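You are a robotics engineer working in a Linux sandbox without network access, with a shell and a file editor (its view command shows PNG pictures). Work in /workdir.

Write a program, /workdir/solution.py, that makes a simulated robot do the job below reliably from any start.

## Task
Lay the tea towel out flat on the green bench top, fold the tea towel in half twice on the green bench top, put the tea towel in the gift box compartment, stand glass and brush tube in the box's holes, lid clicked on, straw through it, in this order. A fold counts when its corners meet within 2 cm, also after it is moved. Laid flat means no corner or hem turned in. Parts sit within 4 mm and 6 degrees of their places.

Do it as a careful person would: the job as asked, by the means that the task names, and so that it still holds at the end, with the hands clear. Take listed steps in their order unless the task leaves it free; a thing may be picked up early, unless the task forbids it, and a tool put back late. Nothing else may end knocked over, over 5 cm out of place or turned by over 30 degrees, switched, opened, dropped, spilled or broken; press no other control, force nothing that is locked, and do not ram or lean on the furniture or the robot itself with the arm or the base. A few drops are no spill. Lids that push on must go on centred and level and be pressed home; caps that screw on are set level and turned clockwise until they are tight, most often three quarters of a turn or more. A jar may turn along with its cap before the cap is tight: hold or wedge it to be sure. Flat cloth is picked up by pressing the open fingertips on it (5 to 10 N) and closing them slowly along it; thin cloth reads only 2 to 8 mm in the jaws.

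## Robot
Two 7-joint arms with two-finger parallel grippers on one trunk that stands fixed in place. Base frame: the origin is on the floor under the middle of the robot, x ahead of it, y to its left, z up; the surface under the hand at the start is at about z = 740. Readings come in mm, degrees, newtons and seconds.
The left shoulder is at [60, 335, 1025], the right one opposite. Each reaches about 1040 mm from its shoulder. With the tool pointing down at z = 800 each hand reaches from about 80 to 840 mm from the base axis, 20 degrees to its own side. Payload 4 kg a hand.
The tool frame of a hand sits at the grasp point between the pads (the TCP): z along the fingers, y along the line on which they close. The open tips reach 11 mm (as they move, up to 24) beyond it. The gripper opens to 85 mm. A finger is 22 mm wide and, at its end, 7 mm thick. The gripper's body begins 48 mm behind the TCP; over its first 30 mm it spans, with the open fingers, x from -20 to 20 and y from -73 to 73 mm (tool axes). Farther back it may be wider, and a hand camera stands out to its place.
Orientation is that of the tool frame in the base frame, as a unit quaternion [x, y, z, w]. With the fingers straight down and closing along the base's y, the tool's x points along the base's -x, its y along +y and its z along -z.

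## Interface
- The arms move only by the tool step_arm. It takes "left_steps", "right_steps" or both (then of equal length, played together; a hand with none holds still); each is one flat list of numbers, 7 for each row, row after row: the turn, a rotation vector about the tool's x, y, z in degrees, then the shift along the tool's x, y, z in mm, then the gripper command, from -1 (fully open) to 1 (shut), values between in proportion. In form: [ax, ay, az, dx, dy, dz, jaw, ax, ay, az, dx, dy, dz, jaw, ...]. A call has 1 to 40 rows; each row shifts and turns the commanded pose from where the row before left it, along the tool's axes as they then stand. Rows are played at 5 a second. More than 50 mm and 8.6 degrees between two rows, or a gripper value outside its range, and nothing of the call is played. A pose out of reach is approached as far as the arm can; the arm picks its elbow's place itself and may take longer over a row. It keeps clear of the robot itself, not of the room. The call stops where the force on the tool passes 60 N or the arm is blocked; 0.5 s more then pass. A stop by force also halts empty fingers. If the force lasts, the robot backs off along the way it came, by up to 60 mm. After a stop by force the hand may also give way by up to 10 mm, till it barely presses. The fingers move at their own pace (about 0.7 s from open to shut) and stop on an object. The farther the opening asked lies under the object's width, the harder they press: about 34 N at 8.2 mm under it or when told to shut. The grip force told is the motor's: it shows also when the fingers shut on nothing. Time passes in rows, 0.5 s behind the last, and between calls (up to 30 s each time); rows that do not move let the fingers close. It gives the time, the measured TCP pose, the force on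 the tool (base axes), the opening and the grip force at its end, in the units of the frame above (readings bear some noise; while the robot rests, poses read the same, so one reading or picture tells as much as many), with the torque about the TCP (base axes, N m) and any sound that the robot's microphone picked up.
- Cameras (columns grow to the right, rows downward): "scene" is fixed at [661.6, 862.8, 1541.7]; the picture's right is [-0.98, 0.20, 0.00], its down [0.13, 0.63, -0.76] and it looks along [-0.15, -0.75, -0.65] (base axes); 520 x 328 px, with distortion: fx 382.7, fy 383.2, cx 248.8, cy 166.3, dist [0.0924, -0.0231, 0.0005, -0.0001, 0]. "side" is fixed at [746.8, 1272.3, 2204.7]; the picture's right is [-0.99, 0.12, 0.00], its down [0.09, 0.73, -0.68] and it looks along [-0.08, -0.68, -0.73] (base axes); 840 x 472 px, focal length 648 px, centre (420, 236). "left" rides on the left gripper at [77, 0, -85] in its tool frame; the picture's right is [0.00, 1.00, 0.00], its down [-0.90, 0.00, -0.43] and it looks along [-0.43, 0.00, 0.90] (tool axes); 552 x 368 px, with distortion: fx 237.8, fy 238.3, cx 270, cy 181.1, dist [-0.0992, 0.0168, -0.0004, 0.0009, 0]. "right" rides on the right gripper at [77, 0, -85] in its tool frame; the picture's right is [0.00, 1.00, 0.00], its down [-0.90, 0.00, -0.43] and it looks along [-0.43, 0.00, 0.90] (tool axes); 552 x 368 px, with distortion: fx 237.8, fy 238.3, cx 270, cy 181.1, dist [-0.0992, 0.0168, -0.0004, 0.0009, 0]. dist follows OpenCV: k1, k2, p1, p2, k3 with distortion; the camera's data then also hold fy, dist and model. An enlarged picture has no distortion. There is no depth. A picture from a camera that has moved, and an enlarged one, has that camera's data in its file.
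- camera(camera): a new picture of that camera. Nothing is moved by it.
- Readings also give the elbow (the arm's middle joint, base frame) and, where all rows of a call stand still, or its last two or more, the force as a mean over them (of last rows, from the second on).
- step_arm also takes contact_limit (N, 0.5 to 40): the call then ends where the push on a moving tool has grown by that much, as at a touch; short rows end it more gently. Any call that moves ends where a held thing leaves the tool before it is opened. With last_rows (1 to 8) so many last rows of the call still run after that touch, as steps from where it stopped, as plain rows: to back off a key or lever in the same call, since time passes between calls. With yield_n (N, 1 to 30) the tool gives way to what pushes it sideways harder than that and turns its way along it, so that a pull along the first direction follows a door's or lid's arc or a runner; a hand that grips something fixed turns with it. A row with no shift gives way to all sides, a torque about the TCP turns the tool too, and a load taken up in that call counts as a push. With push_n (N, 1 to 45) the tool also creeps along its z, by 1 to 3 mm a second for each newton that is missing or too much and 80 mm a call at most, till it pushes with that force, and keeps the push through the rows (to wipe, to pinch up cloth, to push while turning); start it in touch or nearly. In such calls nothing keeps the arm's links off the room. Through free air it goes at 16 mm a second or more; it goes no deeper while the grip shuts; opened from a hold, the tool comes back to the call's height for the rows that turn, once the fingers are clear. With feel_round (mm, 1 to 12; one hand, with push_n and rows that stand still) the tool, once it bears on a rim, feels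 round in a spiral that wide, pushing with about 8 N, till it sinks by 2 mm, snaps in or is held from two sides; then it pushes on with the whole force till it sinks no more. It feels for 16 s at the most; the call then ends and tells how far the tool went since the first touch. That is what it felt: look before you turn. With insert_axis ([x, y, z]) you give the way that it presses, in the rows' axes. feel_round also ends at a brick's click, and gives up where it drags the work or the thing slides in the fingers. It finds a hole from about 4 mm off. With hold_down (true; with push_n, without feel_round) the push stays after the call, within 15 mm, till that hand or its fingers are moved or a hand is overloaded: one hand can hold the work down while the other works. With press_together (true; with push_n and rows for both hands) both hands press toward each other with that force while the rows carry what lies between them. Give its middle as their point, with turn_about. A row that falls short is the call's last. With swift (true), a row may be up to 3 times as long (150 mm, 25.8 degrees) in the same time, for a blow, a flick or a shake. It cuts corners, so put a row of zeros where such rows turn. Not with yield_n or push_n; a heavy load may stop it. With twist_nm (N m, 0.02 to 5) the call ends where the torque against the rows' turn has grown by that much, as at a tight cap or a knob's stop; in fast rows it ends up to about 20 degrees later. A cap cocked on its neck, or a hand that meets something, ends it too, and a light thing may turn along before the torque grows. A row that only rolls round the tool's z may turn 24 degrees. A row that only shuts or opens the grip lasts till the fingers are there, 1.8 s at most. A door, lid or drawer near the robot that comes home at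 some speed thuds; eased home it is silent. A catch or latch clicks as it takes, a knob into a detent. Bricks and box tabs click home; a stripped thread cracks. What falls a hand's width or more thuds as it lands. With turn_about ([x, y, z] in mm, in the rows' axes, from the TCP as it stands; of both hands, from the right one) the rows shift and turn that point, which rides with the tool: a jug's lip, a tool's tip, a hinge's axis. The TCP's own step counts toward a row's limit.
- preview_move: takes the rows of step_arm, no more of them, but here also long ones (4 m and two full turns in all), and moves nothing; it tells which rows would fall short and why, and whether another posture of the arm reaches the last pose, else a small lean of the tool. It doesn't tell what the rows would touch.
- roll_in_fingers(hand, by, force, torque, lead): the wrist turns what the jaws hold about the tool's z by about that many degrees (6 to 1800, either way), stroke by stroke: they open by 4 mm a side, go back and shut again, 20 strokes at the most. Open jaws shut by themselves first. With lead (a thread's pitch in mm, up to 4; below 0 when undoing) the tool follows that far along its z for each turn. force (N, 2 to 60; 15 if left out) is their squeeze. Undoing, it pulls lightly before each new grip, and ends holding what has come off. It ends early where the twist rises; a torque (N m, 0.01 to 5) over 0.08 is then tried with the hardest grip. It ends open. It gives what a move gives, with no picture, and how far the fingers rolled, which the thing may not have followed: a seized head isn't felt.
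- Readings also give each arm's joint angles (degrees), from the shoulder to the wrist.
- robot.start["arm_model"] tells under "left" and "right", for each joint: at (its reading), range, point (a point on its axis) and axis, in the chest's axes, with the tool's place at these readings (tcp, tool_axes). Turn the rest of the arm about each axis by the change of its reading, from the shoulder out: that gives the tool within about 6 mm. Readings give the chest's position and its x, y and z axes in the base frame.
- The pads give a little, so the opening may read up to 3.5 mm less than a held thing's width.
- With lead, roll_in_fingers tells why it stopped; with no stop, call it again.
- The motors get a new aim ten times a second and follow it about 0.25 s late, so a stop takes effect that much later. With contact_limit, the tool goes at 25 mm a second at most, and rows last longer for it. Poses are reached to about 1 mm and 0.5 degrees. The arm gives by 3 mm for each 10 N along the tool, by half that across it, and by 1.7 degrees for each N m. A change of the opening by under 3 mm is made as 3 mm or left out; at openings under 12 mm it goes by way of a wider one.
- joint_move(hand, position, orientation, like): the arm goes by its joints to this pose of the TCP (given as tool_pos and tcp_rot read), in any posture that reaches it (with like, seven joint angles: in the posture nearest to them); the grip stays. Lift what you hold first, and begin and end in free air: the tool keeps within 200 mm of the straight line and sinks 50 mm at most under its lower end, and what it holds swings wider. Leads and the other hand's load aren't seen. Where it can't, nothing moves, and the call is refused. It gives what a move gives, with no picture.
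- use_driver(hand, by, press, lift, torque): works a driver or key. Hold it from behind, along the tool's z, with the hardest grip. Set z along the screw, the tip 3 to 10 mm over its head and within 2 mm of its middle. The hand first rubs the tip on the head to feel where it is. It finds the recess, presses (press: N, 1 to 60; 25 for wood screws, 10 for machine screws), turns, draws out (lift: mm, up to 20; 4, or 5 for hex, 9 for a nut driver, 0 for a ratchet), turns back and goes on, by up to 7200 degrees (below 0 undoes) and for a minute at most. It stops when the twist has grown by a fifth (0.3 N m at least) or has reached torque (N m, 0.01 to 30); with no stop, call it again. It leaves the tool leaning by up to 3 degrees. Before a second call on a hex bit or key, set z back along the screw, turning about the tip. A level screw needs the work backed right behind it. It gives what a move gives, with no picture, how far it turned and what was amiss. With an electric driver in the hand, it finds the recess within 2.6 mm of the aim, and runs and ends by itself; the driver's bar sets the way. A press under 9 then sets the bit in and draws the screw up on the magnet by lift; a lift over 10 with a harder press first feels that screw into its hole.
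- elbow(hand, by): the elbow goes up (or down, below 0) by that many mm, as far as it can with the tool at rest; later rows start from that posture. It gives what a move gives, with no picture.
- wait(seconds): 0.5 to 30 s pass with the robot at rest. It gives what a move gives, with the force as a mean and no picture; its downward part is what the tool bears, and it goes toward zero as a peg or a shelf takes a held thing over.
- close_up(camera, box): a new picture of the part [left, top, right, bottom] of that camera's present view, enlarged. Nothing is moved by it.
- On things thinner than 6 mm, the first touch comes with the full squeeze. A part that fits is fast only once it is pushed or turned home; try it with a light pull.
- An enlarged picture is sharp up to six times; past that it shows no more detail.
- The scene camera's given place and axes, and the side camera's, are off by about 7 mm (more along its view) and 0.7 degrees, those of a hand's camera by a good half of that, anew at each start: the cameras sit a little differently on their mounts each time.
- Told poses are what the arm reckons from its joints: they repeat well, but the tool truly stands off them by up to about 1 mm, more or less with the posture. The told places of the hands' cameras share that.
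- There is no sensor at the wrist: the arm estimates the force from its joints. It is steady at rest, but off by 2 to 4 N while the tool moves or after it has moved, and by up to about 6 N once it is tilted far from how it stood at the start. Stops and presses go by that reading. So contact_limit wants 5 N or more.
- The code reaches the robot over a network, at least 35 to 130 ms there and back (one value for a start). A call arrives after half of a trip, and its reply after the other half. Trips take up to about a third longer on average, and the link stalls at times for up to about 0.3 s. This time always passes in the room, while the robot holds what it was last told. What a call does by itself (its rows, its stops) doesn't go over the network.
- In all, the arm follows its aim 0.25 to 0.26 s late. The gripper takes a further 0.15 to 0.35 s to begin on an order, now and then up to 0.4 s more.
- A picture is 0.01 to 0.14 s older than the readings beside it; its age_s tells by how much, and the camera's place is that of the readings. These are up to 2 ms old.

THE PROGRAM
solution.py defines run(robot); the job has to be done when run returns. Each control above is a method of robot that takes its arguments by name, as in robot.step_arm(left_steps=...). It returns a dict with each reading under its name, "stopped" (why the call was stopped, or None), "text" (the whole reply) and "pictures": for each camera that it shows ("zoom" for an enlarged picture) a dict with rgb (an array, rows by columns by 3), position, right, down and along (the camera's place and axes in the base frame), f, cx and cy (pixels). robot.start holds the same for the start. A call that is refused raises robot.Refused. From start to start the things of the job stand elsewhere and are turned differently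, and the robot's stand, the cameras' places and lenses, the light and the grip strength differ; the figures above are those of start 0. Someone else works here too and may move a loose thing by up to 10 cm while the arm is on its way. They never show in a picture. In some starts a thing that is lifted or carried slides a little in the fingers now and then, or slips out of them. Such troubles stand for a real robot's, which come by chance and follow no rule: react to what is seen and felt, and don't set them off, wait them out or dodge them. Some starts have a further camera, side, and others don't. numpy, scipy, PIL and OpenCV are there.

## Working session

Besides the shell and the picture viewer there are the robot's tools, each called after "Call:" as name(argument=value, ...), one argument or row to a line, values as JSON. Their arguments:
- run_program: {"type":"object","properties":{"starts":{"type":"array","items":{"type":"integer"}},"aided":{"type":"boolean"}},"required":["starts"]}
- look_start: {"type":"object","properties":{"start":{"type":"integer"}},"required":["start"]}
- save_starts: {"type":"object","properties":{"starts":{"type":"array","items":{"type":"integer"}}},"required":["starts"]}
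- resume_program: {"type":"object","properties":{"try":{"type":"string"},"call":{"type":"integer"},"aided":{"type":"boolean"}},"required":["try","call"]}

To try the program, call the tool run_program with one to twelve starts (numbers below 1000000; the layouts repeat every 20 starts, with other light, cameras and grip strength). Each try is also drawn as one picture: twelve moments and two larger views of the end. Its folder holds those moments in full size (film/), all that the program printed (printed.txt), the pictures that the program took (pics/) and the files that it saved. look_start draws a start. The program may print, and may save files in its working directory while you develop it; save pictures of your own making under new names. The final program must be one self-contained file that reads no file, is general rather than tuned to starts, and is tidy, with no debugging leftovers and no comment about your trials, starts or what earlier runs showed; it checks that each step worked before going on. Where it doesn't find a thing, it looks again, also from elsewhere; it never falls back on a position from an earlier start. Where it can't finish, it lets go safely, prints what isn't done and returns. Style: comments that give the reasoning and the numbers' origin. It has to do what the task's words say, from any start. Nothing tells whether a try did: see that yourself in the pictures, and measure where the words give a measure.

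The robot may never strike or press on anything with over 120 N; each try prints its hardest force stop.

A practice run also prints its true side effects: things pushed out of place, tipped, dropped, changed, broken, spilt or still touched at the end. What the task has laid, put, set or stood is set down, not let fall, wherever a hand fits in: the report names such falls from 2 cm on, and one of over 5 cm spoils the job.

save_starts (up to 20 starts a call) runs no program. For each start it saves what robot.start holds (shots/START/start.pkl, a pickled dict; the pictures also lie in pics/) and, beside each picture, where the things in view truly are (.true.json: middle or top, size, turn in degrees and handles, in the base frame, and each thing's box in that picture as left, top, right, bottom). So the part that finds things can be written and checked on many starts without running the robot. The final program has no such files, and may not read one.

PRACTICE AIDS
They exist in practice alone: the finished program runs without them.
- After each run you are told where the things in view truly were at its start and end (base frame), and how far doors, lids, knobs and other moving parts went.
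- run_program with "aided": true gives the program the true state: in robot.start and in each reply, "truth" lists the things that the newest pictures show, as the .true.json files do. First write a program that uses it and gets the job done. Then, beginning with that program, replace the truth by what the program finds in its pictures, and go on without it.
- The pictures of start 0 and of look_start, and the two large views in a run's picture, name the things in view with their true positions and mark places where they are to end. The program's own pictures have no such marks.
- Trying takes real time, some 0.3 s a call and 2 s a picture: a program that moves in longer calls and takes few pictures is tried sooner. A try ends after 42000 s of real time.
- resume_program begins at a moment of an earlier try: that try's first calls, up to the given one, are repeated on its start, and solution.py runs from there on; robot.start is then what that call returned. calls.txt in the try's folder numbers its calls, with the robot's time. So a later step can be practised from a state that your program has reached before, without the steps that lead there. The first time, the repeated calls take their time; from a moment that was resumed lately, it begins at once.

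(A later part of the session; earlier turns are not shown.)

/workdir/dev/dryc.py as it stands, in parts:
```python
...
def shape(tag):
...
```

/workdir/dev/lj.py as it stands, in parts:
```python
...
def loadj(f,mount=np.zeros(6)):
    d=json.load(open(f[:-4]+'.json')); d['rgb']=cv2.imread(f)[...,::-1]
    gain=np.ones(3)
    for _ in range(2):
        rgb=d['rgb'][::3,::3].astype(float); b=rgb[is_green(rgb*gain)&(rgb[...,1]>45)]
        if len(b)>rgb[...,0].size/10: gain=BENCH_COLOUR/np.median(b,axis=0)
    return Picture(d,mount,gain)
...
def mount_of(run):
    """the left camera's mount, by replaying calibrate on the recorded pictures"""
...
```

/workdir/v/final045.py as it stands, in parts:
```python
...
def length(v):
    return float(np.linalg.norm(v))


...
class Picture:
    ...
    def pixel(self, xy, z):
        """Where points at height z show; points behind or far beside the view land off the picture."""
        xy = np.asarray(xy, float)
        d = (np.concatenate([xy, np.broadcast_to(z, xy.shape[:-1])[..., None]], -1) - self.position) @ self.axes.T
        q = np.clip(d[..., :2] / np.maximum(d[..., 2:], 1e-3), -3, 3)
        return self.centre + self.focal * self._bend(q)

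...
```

View /tmp/m.png

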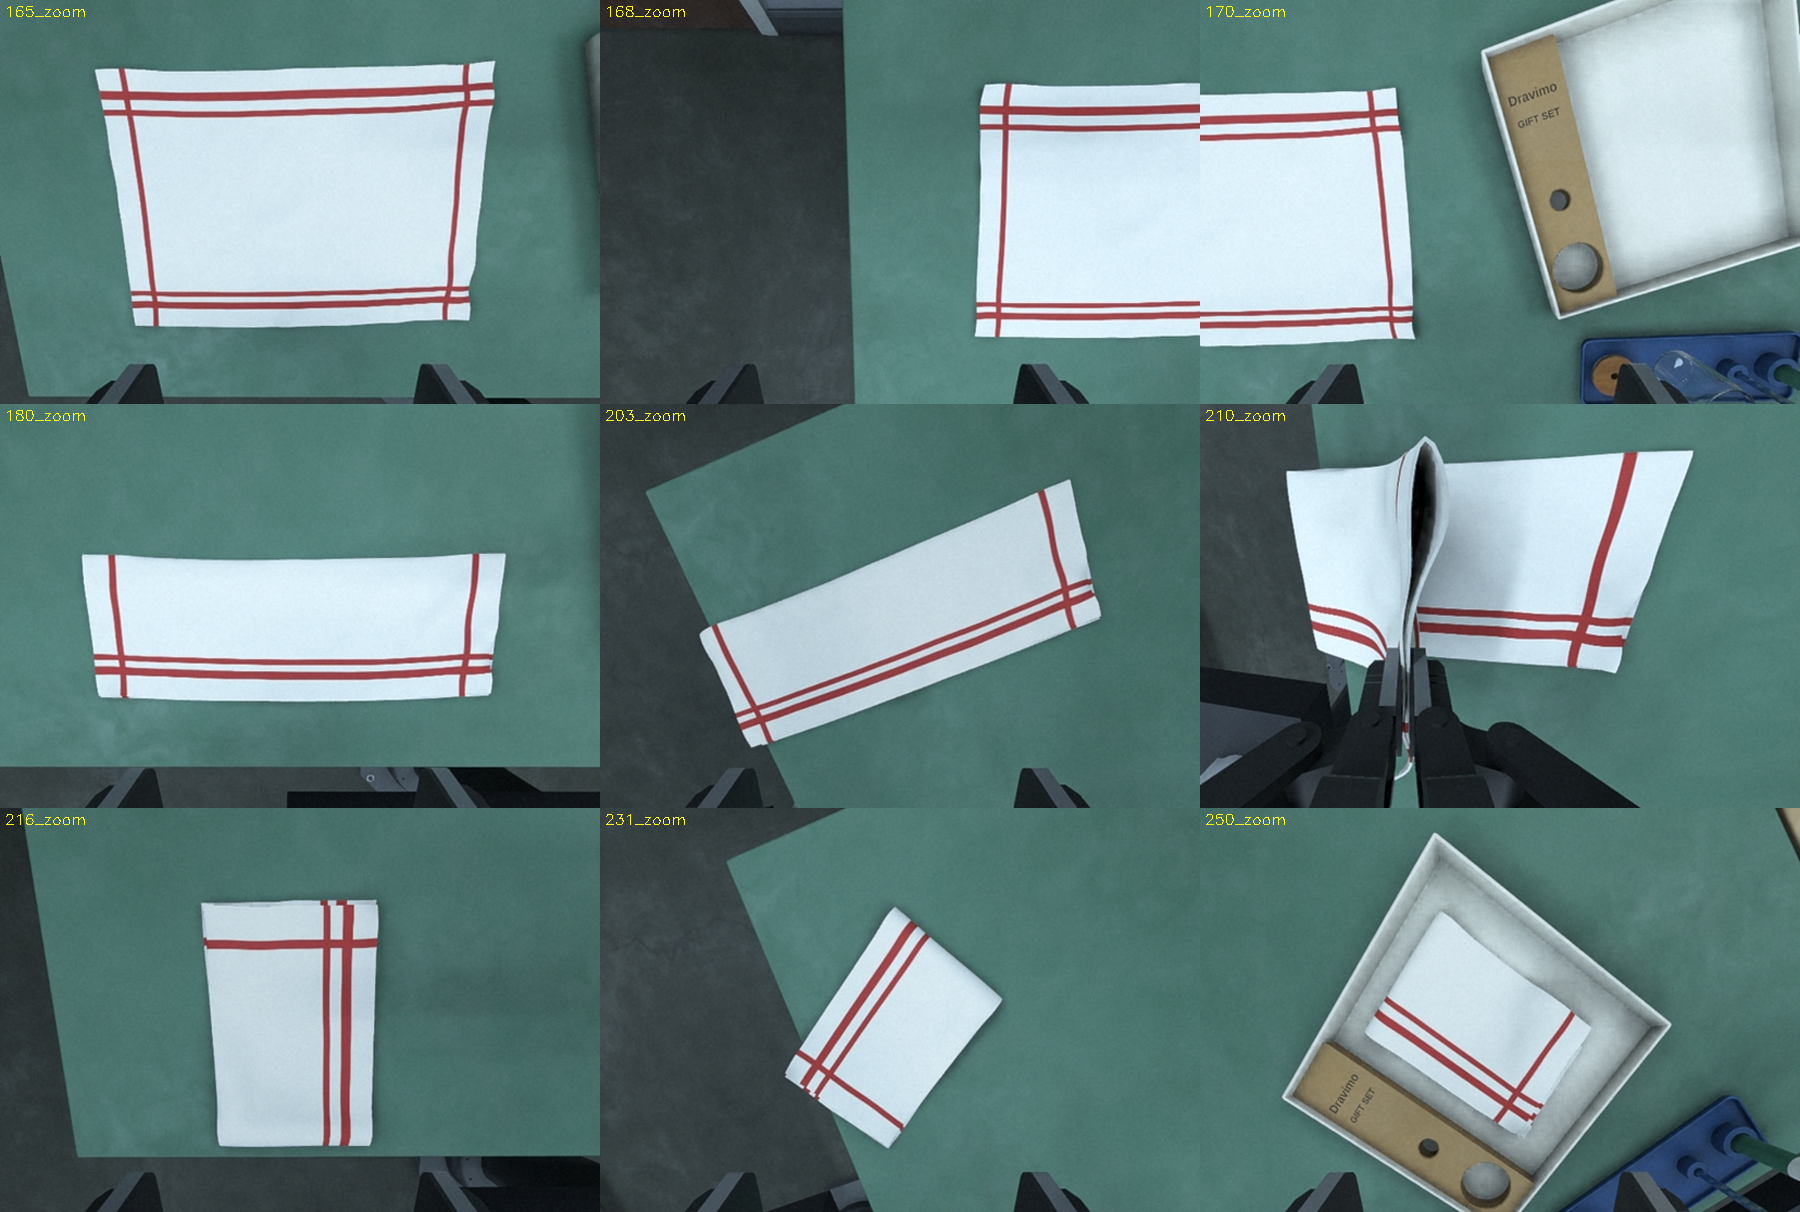

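```bash
cd /workdir && cat > /tmp/c10.py <<'E'
exec(open('/workdir/dev/lj.py').read())
run='/workdir/runs/045_start912'; M=mount_of(run); ims=[]
for f in sorted(glob.glob(run+'/pics/*.png'))[4:]:
    n=int(os.path.basename(f)[:3])
    if n<216: continue
    p=loadj(f,M)
    c={216:(445,570,750),224:(265,640,748),231:(205,640,745)}.get(n,(458,0,757))
    if 232<n<250: continue
    uv=p.pixel(np.array(c[:2],float),c[2]); H,W=p.rgb.shape[:2]
    if not(20<uv[0]<W-20 and 20<uv[1]<H-20): continue
    d=length(p.position-c); h=int(55*p.focal[0]/d)
    im=cv2.getRectSubPix(np.clip(p.rgb[...,::-1],0,255).astype(np.uint8),(2*h,2*h),tuple(map(float,uv))); im=cv2.resize(im,(330,330),interpolation=cv2.INTER_CUBIC)
    cv2.putText(im,'%d %s'%(n,(p.position-c).round().astype(int)),(3,16),0,0.55,(0,255,255),1); ims.append(im)
ims=ims[:15]; ims+= [0*ims[0]]*(-len(ims)%5)
cv2.imwrite('/tmp/c1.png',np.vstack([np.hstack(ims[k:k+5]) for k in range(0,len(ims),5)]))
E
python3 /tmp/c10.py; for r in runs/039_* runs/043_*; do echo "== ${r: -3}"; grep -E "^(FOLD2|STACK|CLAMPED|HANG|LAID|BOX)" $r/log.txt | tail -6 | sed -E "s/\[?'max', //; s/, /,/g" | cut -c1-130 | grep -v "^STACK.*xx"; done 2>/dev/null | awk '/^==/{printf "\n%s ",$2;next}{k=$1; match($0,/[0-9]+,.xy.,[0-9]+/); s=substr($0,RSTART,RLENGTH); gsub(/,.xy.,/,"\/",s); printf "%s %s  ",k,s}'
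```

```text
601 STACK 18/12  STACK 21/10  CLAMPED 10/10  HANG 11/11  LAID 12/12  BOX 16/14  
602 STACK 23/18  STACK 25/18  CLAMPED 14/13  HANG 15/13  LAID 15/13  BOX 23/20  
604 STACK 12/7  STACK 24/9  CLAMPED 10/8  HANG 8/7  LAID 8/7  BOX 11/8  
606 STACK 9/7  STACK 11/6  CLAMPED 5/4  HANG 5/5  LAID 5/5  BOX 10/7  
608 STACK 41/31  STACK 42/29  CLAMPED 26/24  HANG 27/21  LAID 26/16  BOX 41/39  
609 STACK 14/12  STACK 15/13  CLAMPED 13/12  HANG 15/10  LAID 16/11  BOX 9/9  
610 STACK 12/12  STACK 11/11  CLAMPED 13/11  HANG 14/10  LAID 14/9  BOX 13/11  
612 STACK 18/10  STACK 20/9  CLAMPED 6/6  HANG 6/6  LAID 5/5  BOX 18/13  
613 STACK 25/25  STACK 27/26  CLAMPED 26/22  HANG 24/11  LAID 25/14  BOX 27/27  
614 STACK 14/9  STACK 26/13  CLAMPED 12/11  HANG 11/10  LAID 11/9  BOX 14/9  
617 STACK 12/7  STACK 16/7  CLAMPED 20/16  HANG 18/11  LAID 18/11  BOX 10/4  
619 STACK 17/17  STACK 17/16  CLAMPED 19/16  HANG 19/13  LAID 19/13  BOX 15/15  
700 STACK 9/7  STACK 14/6  CLAMPED 8/6  HANG 8/7  LAID 8/7  BOX 13/11  
702 STACK 8/6  STACK 9/6  CLAMPED 4/4  HANG 4/4  LAID 4/4  BOX 13/12  
703 STACK 16/16  STACK 17/14  CLAMPED 16/14  HANG 14/8  LAID 14/9  BOX 15/15  
705 STACK 11/7  STACK 21/9  CLAMPED 10/8  HANG 9/7  LAID 8/7  BOX 14/7  
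707 STACK 8/8  STACK 8/8  CLAMPED 8/7  HANG 7/7  LAID 8/8  BOX 13/11  
708 STACK 12/12  STACK 13/11  CLAMPED 12/11  HANG 12/11  LAID 12/11  BOX 14/14  
710 STACK 9/4  STACK 34/17  CLAMPED 26/19  HANG 25/16  LAID 24/12  BOX 23/14  
711 STACK 11/11  STACK 11/11  CLAMPED 13/11  HANG 13/9  LAID 12/9  BOX 11/11  
712 STACK 9/9  STACK 9/9  CLAMPED 11/10  HANG 11/10  LAID 12/10  BOX 7/7  
713 STACK 14/11  STACK 17/10  CLAMPED 11/10  HANG 14/13  LAID 13/13  BOX 17/15  
715 
718 STACK 12/7  STACK 16/5  CLAMPED 6/5  HANG 5/5  LAID 6/6  BOX 16/10  awk: cmd. line:1: warning: escape sequence `\/' treated as plain `/'
```

View /tmp/c1.png

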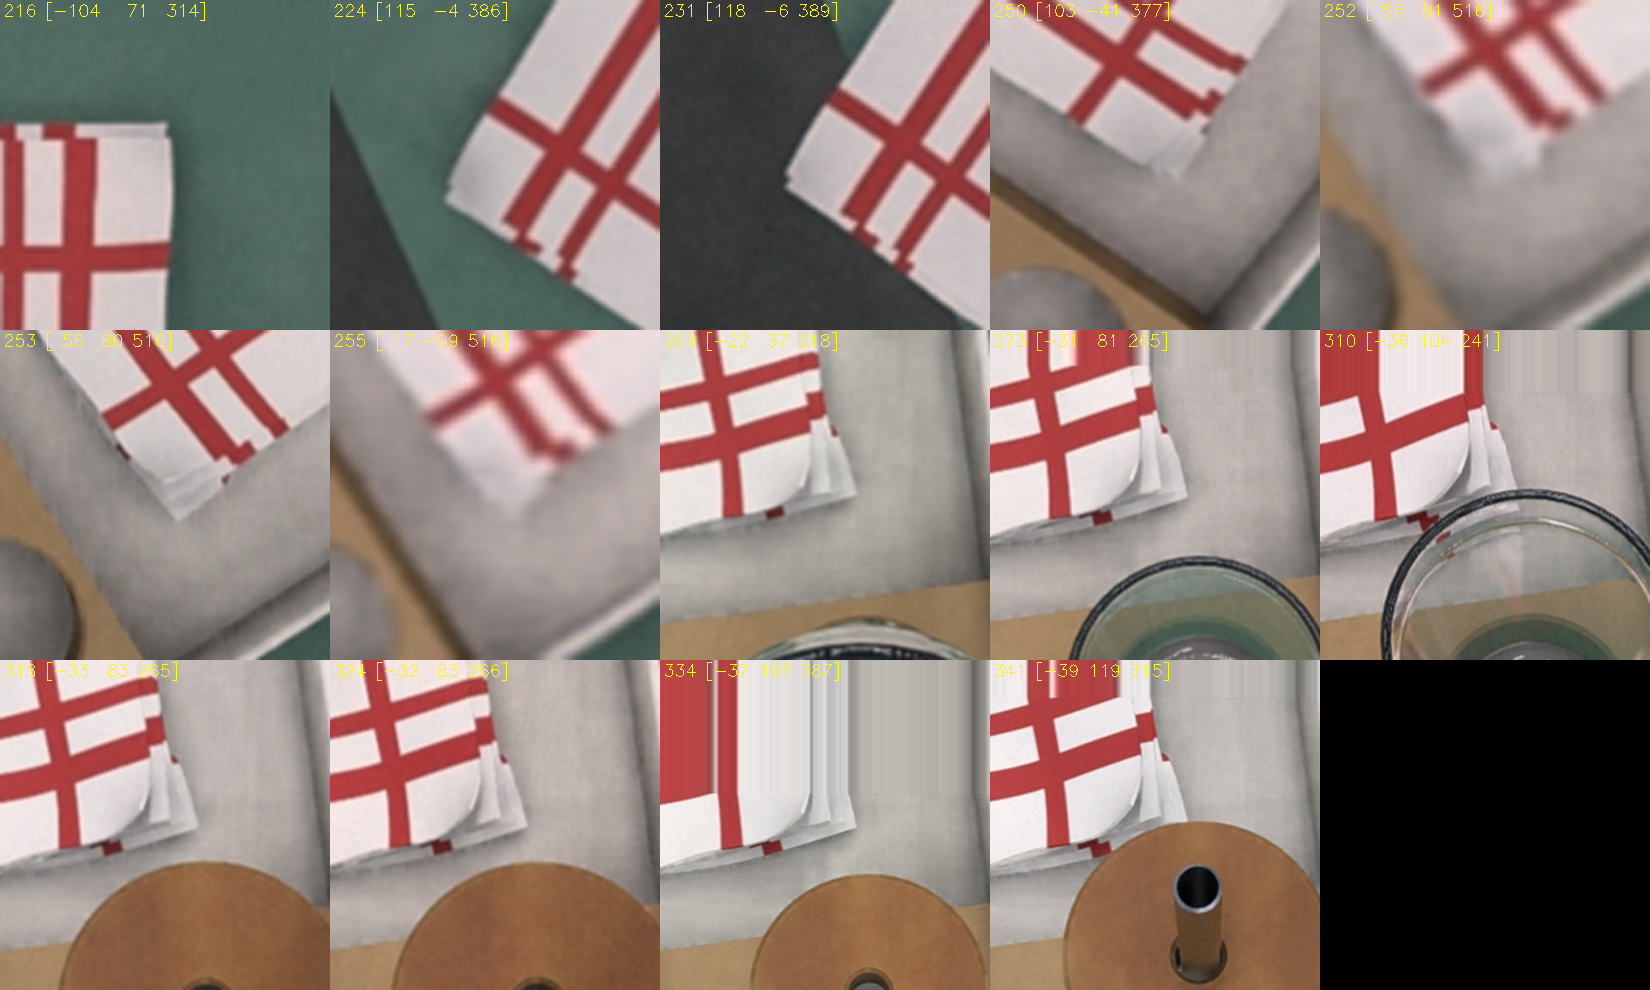

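```bash
cd /workdir; ls; ls f; wc -l f/*.py; cat f/build.sh; diff solution.py v/final045.py && echo same
```

```text
__pycache__
dev
f
f022
f023
f027
f028
f029
f038
f039
f043
f044
f045
pics
runs
shots
solution.py
start0
v
a_head.py
b_picture.py
build.sh
c_arms.py
d_eyes.py
e_scene.py
f_towel.py
g_cloth.py
g_steps.py
h_rigid.py
i_job.py
t_exp2.py
t_lay.py
t_res.py
t_rigid.py
t_run.py
    57 f/a_head.py
    85 f/b_picture.py
   180 f/c_arms.py
   180 f/d_eyes.py
    63 f/e_scene.py
   128 f/f_towel.py
   226 f/g_cloth.py
   457 f/g_steps.py
   277 f/h_rigid.py
    48 f/i_job.py
    27 f/t_exp2.py
     6 f/t_lay.py
    78 f/t_res.py
     8 f/t_rigid.py
     5 f/t_run.py
  1825 total
#!/bin/bash
# usage: build.sh tail [python lines]
cd /workdir/f; (cat [a-s]_*.py $1.py; echo "$2") > ../solution.py; python3 -m py_compile ../solution.py
same
```

```bash
cd /workdir; cat f/g_steps.py
```

```text
# ---------------------------------------------------------------- the towel's steps
# The towel is worked on the free part of the bench, to the left of box and tray. The distances in
# the paths follow from its size: it hangs about 500 long from a corner, 270 from a long hem, 122
# from its middle line and 190 from its second crease.

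CLAMP_Y = 640  # here the robot's stand leaves room under the bench's edge
FLOOR = BENCH + 4  # of the box
SLANT = heading([LONG, SHORT])  # of the towel's diagonal against its long side
PATIENCE = 2000  # seconds for the towel; one go at it takes about 300


class TowelWork:

    def __init__(self, arms, eyes, box, tray):
        self.arms, self.eyes, self.curl_limit = arms, eyes, 11
        for place in ((300, 660), (260, 620), (350, 700)):
            arms.move(left=view_aim(place, 1080, 180, 12))
            CFG['tag'] = 'edge'  #DBG
            self.edge = bench_edge(eyes.ahead())
            if self.edge:
                break
        else:
            raise Failed("the bench's edge was not found")
        self.keep_clear_of(box, tray)
        log('edge', self.edge, 'y0', self.y0)  #DBG

    def time_left(self):
        return self.arms.state['time_s'] < PATIENCE

    def keep_clear_of(self, box, tray):
        self.box, self.tray = box, tray
        self.y0 = max(190, np.vstack([box.corners, tray.corners])[:, 1].max() + 55)  # room for a hand beside them
        while gap(np.array([[self.edge + 400, self.y0 - 30]]), box.corners)[0] < 35:  # and to stroke out the far corner
            self.y0 += 5
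        self.middle = np.array([self.edge + 225, self.y0 + LONG / 2])  # of the towel when it is laid flat
        self.aside = np.array([self.edge + 150, self.y0 - 280, 1030, -135, 0, 0, 85])  # for the right hand

    def picture(self, centre, height, yaw=180, hand='left', **other):
        """A picture from height over centre. Leaned by 12 degrees, the clear part of the view spans 0.46 times
        the height ahead and back and 0.8 times it to each side. For reach, the hand looks on from further back."""
        for tilt in range(12, 40, 3):
            aim = view_aim(centre + height * np.tan(np.radians(tilt - 12)) * toward(yaw), BENCH + height, yaw, tilt)
            if length(aim[:3] - WRIST_BACK * finger_axis(aim[4:6]) - SHOULDER[hand]) < WRIST_REACH - 15:
                break
        hover(self.arms, {hand: aim, **other})
        return self.eyes.ahead(hand)

    def look(self, centre, height, z=CLOTH_TOP, overhang=0, **view):
        CFG['tag'] = tag = view.pop('tag')  #DBG
        towel = Towel(self.picture(centre, height, **view), centre, self.edge - overhang, self.box, z)
        t = self.eyes.fresh.get('tea towel'); c = towel.true = t and np.array(t['own_corners'])  #DBG
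        log(f'LOOK {NSHOT[0]}', tag, 't', self.arms.state['time_s'], 'real', round(time.time() - T0), towel.seen and ['whole' * towel.whole, round(float(towel.area) / LONG / SHORT, 2), towel.centre.round().tolist(), round(heading(towel.axis)), round(towel.long), round(towel.wide)])  #DBG
        if t: log('     true', c.astype(int).tolist(), 'open', str(t['lies_open']), 'top', t['top_z'], 'sides', [int(length(c[i] - c[(i + 1) % 4])) for i in range(4)], 'diag', int(length(c[0] - c[2])), int(length(c[1] - c[3])))  #DBG
        return towel

    def find(self, near, height=430, **options):
        """The whole towel, seen from about above its middle; looks from higher up and elsewhere if need be."""
        elsewhere = [(near, 540), ((self.edge + 200, 550), 540), ((self.edge + 450, 550), 500), ((self.edge + 300, 100), 540)]
        for place, high in [(near, height)] + elsewhere:
            towel = self.look(place, high, right=self.aside, **options)
            if towel.seen and not towel.whole:
                towel = self.look(towel.centre, high, **options)
            if towel.seen and towel.whole:
                return towel
        raise Failed('the towel was not found')

    # ------------------------------------------------------------ laying it flat

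    def in_reach(self, points):
        """Where the left hand can pinch with its fingers about upright, clear of the box and of the tray's tall parts."""
        distance = np.linalg.norm(points - SHOULDER['left'][:2], axis=1)
        return ((distance > 250) & (distance < 715) & (points[:, 0] > self.edge + 15)
                & (gap(points, self.box.corners) > 40) & (gap(points, self.tray.corners) > 85))

    def draw_out(self):
        """Lifts the towel that the left hand holds till it hangs free, and drags it down on the bench, away from
        the right hand. Gives the way of the drag."""
        arms = self.arms
        start, end = np.array([self.edge + 130, self.y0 + 10]), np.array([min(self.edge + 490, 725), min(self.y0 + 560, 800)])
        along, here = unit(end - start), arms.tip('left')[:2]
        high = lambda xy: tip_aim('left', xy, 548, 180 + heading(along), lean=30 * unit(xy - SHOULDER['left'][:2]))
        # It is hoisted over the free bench, where it does no harm should it slip; from the box, it goes past the tray.
        hoist = [high(here), high(np.array([here[0], self.y0 + 60]))] if here[1] < self.y0 - 70 else [high(start + 140 * along)]
        lead(arms, [arms.lifted('left', BENCH + 150), *hoist], 45)
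        lead(arms, high(start + 12 * along), 40, rest=3)
        lead(arms, tip_aim('left', end, 28, 180 + heading(along)), 38)
        return along

    def loosen(self, xy, level):
        """Undoes folds: a pinch on top takes only the uppermost layer, and the others fall open under it."""
        take(self.arms, lambda more: {'left': Pinch(xy, xy, 180 + heading(xy - SHOULDER['left'][:2]), 52 + 8 * more, level)})
        self.draw_out()
        set_down(self.arms, 'left')

    def stretch(self, tip, way, enough):
        """Draws the towel out by a corner that points along way. If it comes to lie longer than enough, its tail is
        the opposite corner, and the right hand takes that. Else the towel is set down. Gives its length."""
        arms = self.arms
        # The corner has to point to the camera's side, which leads in the drag; else the cloth wraps round the fingers.
        middle = 180 + heading(tip - SHOULDER['left'][:2])  # of the wrist's range
        yaw = np.clip(nearest(180 + heading(way), middle), middle - 155, middle + 155)
        take(arms, lambda more: {'left': tip_pinch(tip, way, yaw, more)})
        along = self.draw_out()
        held = arms.tip('left')[:2]
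        near = held - 450 * along
        towel = self.look(near, 330, yaw=heading(near - SHOULDER['right'][:2]) - 180, hand='right', tag='tail')
        tail = towel.farthest(-along) if towel.seen else held
        log('LONG', round(length(tail - held)), tail)  #DBG
        if length(tail - held) < enough:
            set_down(arms, 'left')
        else:
            # The right hand leans here and bears only on its fingertips' rear edges, so it takes hold further in.
            # Turned far from its arm's heading, it would have to lean its wrist against the left shoulder.
            way, middle = unit(towel.pointing(tail) + unit(tail - held)), heading(tail - SHOULDER['right'][:2]) - 180
            yaw = np.clip(nearest(heading(way), middle, 180), middle - 25, middle + 25)
            take(arms, lambda more: {'right': tip_pinch(tail - 7 * way, way, yaw, more)})
        return length(tail - held)

    def open_up(self):
        """The hands hold a diagonal. Hung from it and dragged down, the towel shows its other corners as two peaks.
        The upper one shares a long hem with one end of the diagonal, and by that hem the towel is laid open.
        Tells whether the left end of the diagonal became the left end of that hem."""
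        arms, line = self.arms, Line(self.arms)
        angle, span = 58, min(464, line.span + 12)  # at this heading either hem is in reach
        end = np.array([self.edge + 35, self.y0 + 25]) + span / 2 * toward(angle)
        # Under a taut diagonal the peaks curl and land turned in, so it is slack till they trail on the bench.
        at = lambda back, height, slack: [*(end + back * toward(angle - 90)), height, angle, span - slack, 0]
        line.go([[KEEP, KEEP, 110, KEEP, KEEP, 0], at(335, 280, 45)], 40, rest=2)
        line.go([at(160, 142, 45), at(0, 16, 0)], 32)
        set_down(arms, 'left')
        towel = self.look((self.edge + 290, self.y0 + 220), 430, tag='diag')
        if not towel.seen:
            raise Failed('the towel was not found')

        def peak(tip, way):
            ring = [point for point in towel.outline if 345 < length(point - tip) < 445]
            if not ring:
                raise Failed('no third corner was found')
            corner = max(ring, key=lambda point: point @ way)
            log('THIRD', corner, round(length(tip - corner)), towel.true is not None and (towel.true[:, :2] - corner)[np.argmin(np.linalg.norm(towel.true[:, :2] - corner, axis=1))])  #DBG
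            return corner, unit(tip - corner)

        # The upper layer shows all its stripes and the lower one few, and the two slant opposite ways.
        left_on_top = towel.stripes_slant(angle) < 0.07
        log('SLANT', round(float(towel.stripes_slant(angle)), 2))  #DBG
        if left_on_top:
            corner, along = peak(arms.tip('right')[:2], toward(angle - 65))
            take(arms, lambda more: {'left': hem_pinch(corner, along, -left_of(along), 240, more)})
        else:
            tip = towel.farthest(toward(angle + 10))
            way = unit(towel.pointing(tip) + toward(angle))
            corner, along = peak(tip - 24 * way, toward(angle - 115))
            set_down(arms, 'right')
            take(arms, lambda more: {'left': tip_pinch(tip, way, nearest(180 + heading(way), 240), more),
                                     'right': hem_pinch(corner, along, left_of(along), -90, more)})
        # Smoothing will then draw it toward the corner that is held by the hem, so it is given room on that side.
        self.lay(Line(arms), self.middle[1] + (0 if left_on_top else 45))
        return not left_on_top

    def lay(self, line, y):
        """Lets the towel hang from a long hem and drags it away from the robot over the bench's edge, which
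        turns the lower hem back."""
        at = lambda x, height, tilt=0: [self.edge + x, y, height, 90, LONG - 59, tilt]  # held inside its corners
        line.go([[KEEP, KEEP, 130, KEEP, KEEP, 0], at(75, 317), at(-30, 307), at(-30, 217)], 38, rest=3)
        # The last of the hem is let go a little over the bench, so that its pinched edge unrolls before it touches.
        line.go([at(65, 202), at(332, 38, 20)], 26)
        line.let_go([(0, 0, 0, 36), (2, 0, 24, 72), (4, 0, 48, 72), (6, 0, 72, 72), (10, 40, 72, 72)])

    def smooth(self, towel, tip_was_left):
        """Strokes out the far corners, which were held. The one held by its tip may have left a ridge along
        the diagonal, which a pull at the other one draws out. The hand keeps 25 mm off the box."""
        frame, (sides, skew) = towel.frame(Y), towel.measures()
        pull = 22 if abs(skew) > 10 or min(sides[[1, 3]]) < LONG - 15 else 0
        corners = []
        for far, near in ((0, 1), (3, 2)) if tip_was_left else ((3, 2), (0, 1)):
            out = unit(unit(frame[far] - frame[near]) + unit(frame[far] - frame[3 - far]))
            room = gap(frame[far] + np.outer([20, 20 + pull], out), self.box.corners) > 25
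            if room[0]:
                corners.append((frame[far], out, pull if room[1] else 0))
            log('STROKE', pull, far, room.tolist())  #DBG
            pull = 0
        stroke(self.arms, corners)

    def is_flat(self, towel, skew_limit=20):
        """A flat corner shows a patch of 400 to 600 square mm and a tip of 100 to 200, one that is turned in a tip
        of 350. A hem that is turned in takes 20 mm off a side."""
        sides, skew = towel.measures()
        return (towel.area > 0.97 * LONG * SHORT
                and min(map(towel.corner_patch, towel.corners(Y))) > 340 and towel.bluntest_corner() < 245
                and min(sides[[0, 2]]) > SHORT - 12 and min(sides[[1, 3]]) > LONG - 18 and abs(skew) < skew_limit)

    def curl(self, towel, end):
        """How high a corner stands up at the left (1) or right (-1) end. From above the middle a raised corner
        looks like a flat one; seen from beyond the end, it falls back against its hems."""
        out = end * towel.axis * np.sign(towel.axis[1])
        other = self.look(towel.centre + 320 * out, 430, right=PARKED, tag='curl')
        if not other.seen:
            raise Failed('the towel was not found')
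        heights = []
        for aside in (left_of(out), -left_of(out)):
            corner = towel.farthest(out + aside)
            slopes = [(corner - view.eye[:2]) @ (out + aside) / (view.eye[2] - BENCH) for view in (towel, other)]
            heights.append((towel.jut(towel.centre, out, aside) - other.jut(towel.centre, out, aside)) / (slopes[0] - slopes[1]))
            log('CURL', end, round(heights[-1], 1), 'true', towel.true is not None and towel.true[np.argmin(np.linalg.norm(towel.true[:, :2] - corner, axis=1)), 2] - 740, np.array(slopes))  #DBG
        return max(heights)

    def lay_flat(self):
        """Looks and takes the step that the towel's state asks for, until it lies flat. Gives its corners:
        right far, right near, left near, left far."""
        near, enough = (self.edge + 210, 450), 468  # its diagonal lies about 490 long from the fingers, a long hem 410
        strokes, short_draws, tip_was_left, same_diagonal = 0, 0, False, False
        while self.time_left():
            towel = self.find(near, tag='state')
            share, corners = towel.area / (LONG * SHORT), towel.corners(Y)
            true = [int(towel.true[np.argmin(np.linalg.norm(towel.true[:, :2] - q, axis=1)), 2] - 740) for q in corners] if towel.true is not None else []  #DBG
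            log('STATE', round(float(share), 2), 'patches', [int(towel.corner_patch(q)) for q in corners], 'sides', towel.measures()[0].astype(int).tolist(), 'skew', round(towel.measures()[1]), 'z', true, 'at', (towel.centre - self.middle).round().tolist())  #DBG
            lies_open = share > 0.75 and abs(towel.axis[1]) > 0.85 and length(towel.centre - self.middle) < 170
            if lies_open and strokes and self.is_flat(towel):
                # A corner that stands up would be turned in by the folds or by the finger that goes under it.
                if all(self.curl(towel, end) < self.curl_limit for end in (1, -1)):
                    return corners
                self.curl_limit += 1.5  # a crease can be too set to go
            elif lies_open and share > 0.9 and strokes < 2 + self.is_flat(towel, 28):
                self.smooth(towel, tip_was_left)
                near, strokes = towel.centre, strokes + 1
                continue
            strokes = 0
            if short_draws > 1 or 0.88 * towel.long * towel.wide < towel.area < 0.6 * LONG * SHORT:
< truncated lines 229-241 >
...      drawn = self.stretch(tip, towel.pointing(tip), needed)
            short_draws = (short_draws + 1) * (drawn < min(435, needed))
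            if drawn < needed:
                near, enough = (self.edge + 350, 600), max(enough - 10, 440)
            else:
                near, tip_was_left = self.middle, self.open_up()
        raise Failed('the towel does not lie flat')

    # ------------------------------------------------------------ folding

    def fold_once(self, corners):
        """Lifts the towel by its middle line, so that its halves hang together, and drags them over the bench's
        edge, which keeps their corners from turning in."""
        right, left = corners[:2].mean(0), corners[2:].mean(0)
        along = unit(left - right)
        across = heading(corners[0] - corners[1] + corners[3] - corners[2])
        spots = {'right': (right + 22 * along, across - 90), 'left': (left - 22 * along, across + 270)}
        take(self.arms, lambda _: {hand: Pinch(at, at, yaw, 46) for hand, (at, yaw) in spots.items()})
        line = Line(self.arms)
        y = self.middle[1]
        at = lambda x, height, tilt: [self.edge + x, y, height, 90, line.span - 2, -tilt]
        line.go([[KEEP, KEEP, 160, KEEP, line.span - 2, 0], at(20, 160, 0), at(-34, 155, 0)], 36, rest=3)
        line.go([at(-34, 75, 12), at(40, 55, 25), at(120, 35, 35), at(190, 20, 35), at(215, 12, 35)], 20)
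        line.let_go([(0, 0, 0, 26)] + [(0.57 * up, 0.82 * up, 26, 26) for up in (2, 6, 20, 45, 85)])  # along the fingers
        strip = self.find((self.edge + 160, y), 380, tag='fold1')
        k = strip.corners(Y); log('FOLD1', round(strip.long), round(strip.wide), [round(length(k[i] - k[i - 1])) for i in range(4)], 'patches', [int(strip.corner_patch(q)) for q in k[1:3]], strip.true is not None and sorted(np.round(a - b).tolist() for i, a in enumerate(strip.true) for b in strip.true[:i] if length(a - b) < 150))  #DBG
        # The round of the crease adds about 9 mm; a lower corner that stuck out by 12 mm more would show here.
        upper_corners = min(strip.corner_patch(corner) for corner in strip.corners(Y)[1:3])
        if strip.long > LONG + 22 or strip.wide > SHORT / 2 + 20 or upper_corners < 340:
            raise Failed('the first fold is askew')
        return strip

    def at_edge(self, x, z):
        """The folded towel where it lies before the place for taking it, about x ahead."""
        towel = self.look((x, CLAMP_Y), 400, z, overhang=50, yaw=250, right=self.aside, tag='end')
        return towel if towel.seen and towel.whole else self.find((x, CLAMP_Y), z=z, overhang=50, tag='end')

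    def strip_to_edge(self, strip, side):
        """Slides the strip round, its hems to that side, and on till 24 mm of it stand out over the bench's edge.
        Gives the y of its middle line at the edge."""
        yaw = nearest(heading(strip.axis), 90, 180) + 90
        slide(self.arms, [*strip.centre, yaw], [self.edge + 290, CLAMP_Y - 20, 180 - 90 * side], 0.5)
        x, ends = self.edge + 290, [self.edge + 20, self.edge - 24]  # the first pull also straightens it
        for attempt in range(5):
            strip = self.at_edge(x, CLOTH_TOP)
            corners = strip.corners(X)[:2]
            axis = rectangle(strip.outline[strip.outline[:, 0] < corners[:, 0].min() + 230])[1]
            middle, along, end = corners.mean(0), toward(nearest(heading(axis), 0, 90)), ends[min(attempt, 1)]
            log('  end', corners.round().tolist(), 'along', heading(along))  #DBG
            # An end that droops seems to reach only just beyond the edge.
            if attempt > 1 and end - 8 < middle[0] < self.edge and abs(middle[1] - CLAMP_Y) < 30:
                return strip.middle_y(self.edge + 20)
            slide(self.arms, [*(middle + 55 * along), 180 + heading(along)], [end + 55, CLAMP_Y, 180], 0.5)
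            x = end + LONG / 2
        raise Failed("the towel could not be slid to the bench's edge")

    def fold_again(self, strip, side):
        """A pinch would shift the layers. So one end of the strip is taken where it stands out over the
        bench's edge, and laid over on the other end. The hems come to lie on the left (side 1) or right (-1)."""
        arms, edge = self.arms, self.edge
        # The fingers take it 10 mm off its middle line; nearer to the hems, the corners would flop over.
        at = np.array([edge - 6, self.strip_to_edge(strip, side) + 10 * side])
        clamp(arms, at)
        held = lambda xy, height, tilt: tip_aim('left', xy, height, 270, lean=tilt * X)
        arc = lambda keys: [held(at + ahead * X, height, tilt) for ahead, height, tilt in between(keys, 3)]
        # First back, which draws the other end within reach of a hand that points toward the robot.
        lead(arms, arc([(0, 8, 57), (-64, 60, 55), (-142, 100, 50), (-85, 170, 20), (-10, 165, 0), (95, 110, -12)]), 30, rest=2)
        CFG['tag'] = 'far'  #DBG
        rest = Towel(self.eyes.close(at + 215 * X, BENCH + 7, 125), at + 215 * X, at[0] + 175, z=BENCH + 7)
        if not rest.seen:
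            raise Failed("the strip's other end was not found")
        corner = rest.farthest(X + side * Y)
        end = rest.outline[abs(rest.outline[:, 1] - corner[1] + 35 * side) < 25, 0].max()
        # The flap in the jaws lands about 20 mm beyond them, and 2 mm toward its crease.
        goal = np.array([end - 20, rest.middle_y(end - 30) + 12 * side])
        log('  far', corner, end, 'goal', goal, np.array(self.eyes.fresh.get('tea towel', {}).get('own_corners', 0)).astype(int).tolist())  #DBG
        # The flap has to fall forward, so the hand leans as far as its wrist can follow while it draws out.
        wrist = lambda tilt: length([*(goal + 26 * X), BENCH + 20] - (WRIST_BACK + 24) * finger_axis(-tilt * X) - SHOULDER['left'])
        tilt = next((tilt for tilt in range(46, 25, -1) if wrist(tilt) < 712), 25)
        lead(arms, arc([(95, 110, -12), (150, 50, -tilt)]), 30)
        lead(arms, held(goal, 10, -tilt), 14)
        CFG['tag'] = 'f2over'; self.eyes.close(arms.tip('left')[:2], 750, 130); log('     over', tilt, arms.tip('left'), np.array(self.eyes.fresh.get('tea towel', {}).get('own_corners', 0)).astype(int).tolist(), [int(q) for q in arms.state['left_joint angles']])  #DBG
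        unclamp(arms)
        stack = self.find(corner - [105, 70 * side], 330, z=BENCH + 10, tag='fold2')
        outermost = stack.farthest(X + side * Y)
        patch = stack.corner_patch(outermost)
        self.report('FOLD2 %d %d patch %d side %d' % (stack.long, stack.wide, patch, side), stack.true)  #DBG
        CFG['tag'] = 'f2corner'; self.eyes.close(stack.farthest(X + side * Y), 748, 70)  #DBG
        log('  beyond', outermost - corner)  #DBG
        # Lower layers that stick out by 13 mm swell the corner's patch till it is lost. A flap that overshoots moves
        # the corner, which lengthwise may also have been pushed along.
        if stack.long > LONG / 2 + 14 or stack.wide > SHORT / 2 + 14 or patch < 400 or any(abs(outermost - corner) > [14, 10]):
            raise Failed('the second fold is askew')
        return stack

    def peek(self, tag):  #DBG
        CFG['tag'] = tag; self.eyes.close(self.arms.tip('left')[:2], self.arms.tip('left')[2], 110); t = self.eyes.fresh.get('tea towel')  #DBG
        self.report(tag.upper() + ' w %.1f' % self.arms.opening('left'), t and np.array(t['own_corners']))  #DBG

    def report(self, tag, c):  #DBG
        log(tag, c is not None and ['max', round(max(length(a - b) for a in c for b in c)), 'xy', round(max(length((a - b)[:2]) for a in c for b in c)), (c - [*c[:, :2].mean(0), 740]).round().astype(int).tolist()])  #DBG

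    # ------------------------------------------------------------ into the box

    def corners_to_edge(self, stack, side):
        """Slides the stack round till its four corners stand out over the bench's edge by 34 mm, its diagonal
        square to that. Gives their place."""
        slant = -side * SLANT
        turn = 180 * side + slant - nearest(heading(stack.axis), 0, 180)
        slide(self.arms, [*stack.centre, 190 - turn / 2], [self.edge + 155, CLAMP_Y, 190 + turn / 2], 1.5)
        for attempt in range(4):
            stack = self.at_edge(self.edge + (100 if attempt else 155), BENCH + 8)
            along = toward(nearest(heading(stack.axis), slant, 180))
            corner = stack.corners(along)[int(side < 0)]
            self.report('STACK %s %d %d %d' % (corner.round(), heading(along), stack.long, stack.wide), stack.true)  #DBG
            if attempt and -42 < corner[0] - self.edge < -12 and abs(corner[1] - CLAMP_Y) < 30:
                return corner
            offset = 85 * along + 70 * side * left_of(along)
            goal = [self.edge - 34, CLAMP_Y] + turned(offset, slant - heading(along))
            slide(self.arms, [*(corner + offset), 180 + heading(along)], [*goal, 180 + slant], 1.5)
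        raise Failed("the towel could not be slid to the bench's edge")

    def way_in(self, side):
        """How a stack with its hems to that side is to lie in the box, same side up: how far its diagonal turns off
        the way from the left shoulder, which it should follow for reach, and the heading of its length."""
        outward = heading(self.box.compartment - SHOULDER['left'][:2])
        along = nearest(heading(self.box.axis) + 90, outward - side * SLANT, 180)
        return abs(along + side * SLANT - outward), along

    def put_in_box(self, stack, side):
        """Takes the stack by its four corners, which keeps them together, and drags it down into the compartment."""
        arms = self.arms
        at = np.array([self.edge - 6, self.corners_to_edge(stack, side)[1]])
        hangs = np.hypot(LONG, SHORT) / 2 - 28
        clamp(arms, at)
        self.peek('clamped')  #DBG
        rise = [(0, 8, 57), (-4, 120, 35), (66, hangs + 90, 10)]
        lead(arms, [tip_aim('left', at + ahead * X, height, 270, lean=tilt * X) for ahead, height, tilt in between(rise, 3)], 40)
        self.keep_clear_of(*survey(arms, self.eyes, 'right'))
        arms.move(right=PARKED)
        middle, along = self.box.compartment, self.way_in(side)[1]
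        way, yaw = toward(along + side * SLANT), along + side * SLANT + 270
        end = middle + 22 * toward(along) - (hangs - 28) / 2 * way  # off the middle, to leave the hand some room
        log('  carry', 'way', heading(way), 'side', side, 'yaw', yaw, 'end', end)  #DBG
        over = lambda ahead, height, tilt: tip_aim('left', end + ahead * way, height, yaw, lean=tilt * way)
        beside_box = tip_aim('left', np.array([end[0], self.y0 + 100]), hangs + 110, (270 + yaw) / 2)
        lead(arms, [beside_box, over(100, hangs + 110, 10), over(hangs + 45, hangs + 85, 10), over(hangs + 45, hangs + 10, 10)], 40, rest=3)
        self.peek('hang')  #DBG
        keys = [(hangs + 45, hangs + 10, 10), (hangs - 20, hangs + 5, 10), (hangs * 0.55, hangs * 0.55, 22), (25, 38, 33), (0, 18, 33)]
        lead(arms, [over(*key) for key in between(keys, 3)], 22)
        self.peek('laid'); log('  laid', [int(q) for q in arms.state['left_joint angles']], arms.force('left'))  #DBG
        unclamp(arms)
        stripes = self.stripes_in_box()
        c = np.array(self.eyes.fresh['tea towel']['own_corners']) if 'tea towel' in self.eyes.fresh else None; self.report('BOX', c)  #DBG
        if c is not None: log('     in frame', [np.round(turned(k[:2] - c[:, :2].mean(0), -heading(way))).astype(int).tolist() for k in c], 'corner', np.round(turned(c[:, :2].mean(0) - middle, -along)), 'centre', np.round(turned(self.eyes.fresh['tea towel']['centre'][:2] - middle, -along)), 'top', self.eyes.fresh['tea towel']['top_z'], len(stripes) and np.round(rectangle(stripes)[2:]))  #DBG
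        CFG['tag'] = 'boxcorner'; self.eyes.close(end - 20 * way, 752, 70)  #DBG
        # The stack's stripes span about 220 by 135 mm.
        if not len(stripes) or max(abs(np.subtract(rectangle(stripes)[2:], [220, 135]))) > 22:
            raise Failed('the towel does not lie folded in the box')

    def stripes_in_box(self):
        """The points in and close round the compartment that show the towel's red stripes, if there are any to speak of."""
        grid = square(self.box.compartment, 200, 1.)
        CFG['tag'] = 'box'  #DBG
        yaw = 180 + heading(self.box.compartment - SHOULDER['left'][:2])
        red = is_red(self.picture(self.box.compartment, 400, yaw).colour(grid, FLOOR + 8))
        offsets = grid - self.box.compartment
        red &= (abs(offsets @ self.box.axis) < 125) & (abs(offsets @ left_of(self.box.axis)) < 165)
        return grid[red & (red.sum() > 300)]

    # ------------------------------------------------------------ starting afresh

    def lay_down(self):
        """Lays the towel on the free bench if a hand still holds it, and brings both hands up."""
        arms = self.arms
        holder = next((hand for hand in HANDS if holds(arms, hand)), None)
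        rests = {'left': [self.edge + 200, 780, 1050, 180, 0, 0, 85], 'right': PARKED}
        for hand in HANDS:
            if hand != holder:
                arms.move(may_stop=True, **{hand: arms.shifted(hand, opening=max(34, arms.aim[hand][6]))})
                arms.home(hand)
                arms.move(**{hand: rests[hand]})
        if holder:
            at = lambda x, y, height: tip_aim(holder, np.array([self.edge + x, self.y0 + y]), height, 225 if holder == 'left' else -135)
            arms.move(may_stop=True, speed=38, **{holder: [arms.lifted(holder, arms.aim[holder][2] + 80), at(170, 110, 480), at(300, 210, 30)]})
            set_down(arms, holder)
            arms.home(holder)

    def take_out_of_box(self):
        self.keep_clear_of(*survey(self.arms, self.eyes))
        stripes = self.stripes_in_box()
        if len(stripes):
            offset = turned(rectangle(stripes)[0] - self.box.compartment, -heading(self.box.axis))
            self.loosen(self.box.compartment + turned(offset.clip([-40, -65], [40, 65]), heading(self.box.axis)), 7)


def pack_towel(arms, eyes, box, tray):
    """Whatever step fails, the towel is put down and begun anew."""
    work, trouble = TowelWork(arms, eyes, box, tray), None
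    for _ in range(10):
        try:
            if trouble:
                work.lay_down()
                work.take_out_of_box()
            # Turned over on its way into the box, the stack would have its layers shift by 10 mm; so it is folded to suit.
            side = min((1, -1), key=work.way_in)
            strip = work.fold_once(work.lay_flat())
            return work.put_in_box(work.fold_again(strip, side), side)
        except (Failed, ValueError) as error:  # the latter where an outline lacks the part that is looked for
            log('FAILED', error, [l.strip().split(', in ')[1] for l in traceback.format_exc().split('\n') if ', in ' in l][1:])  #DBG
            trouble = error
            if not work.time_left():
                break
    work.lay_down()
    raise trouble
```

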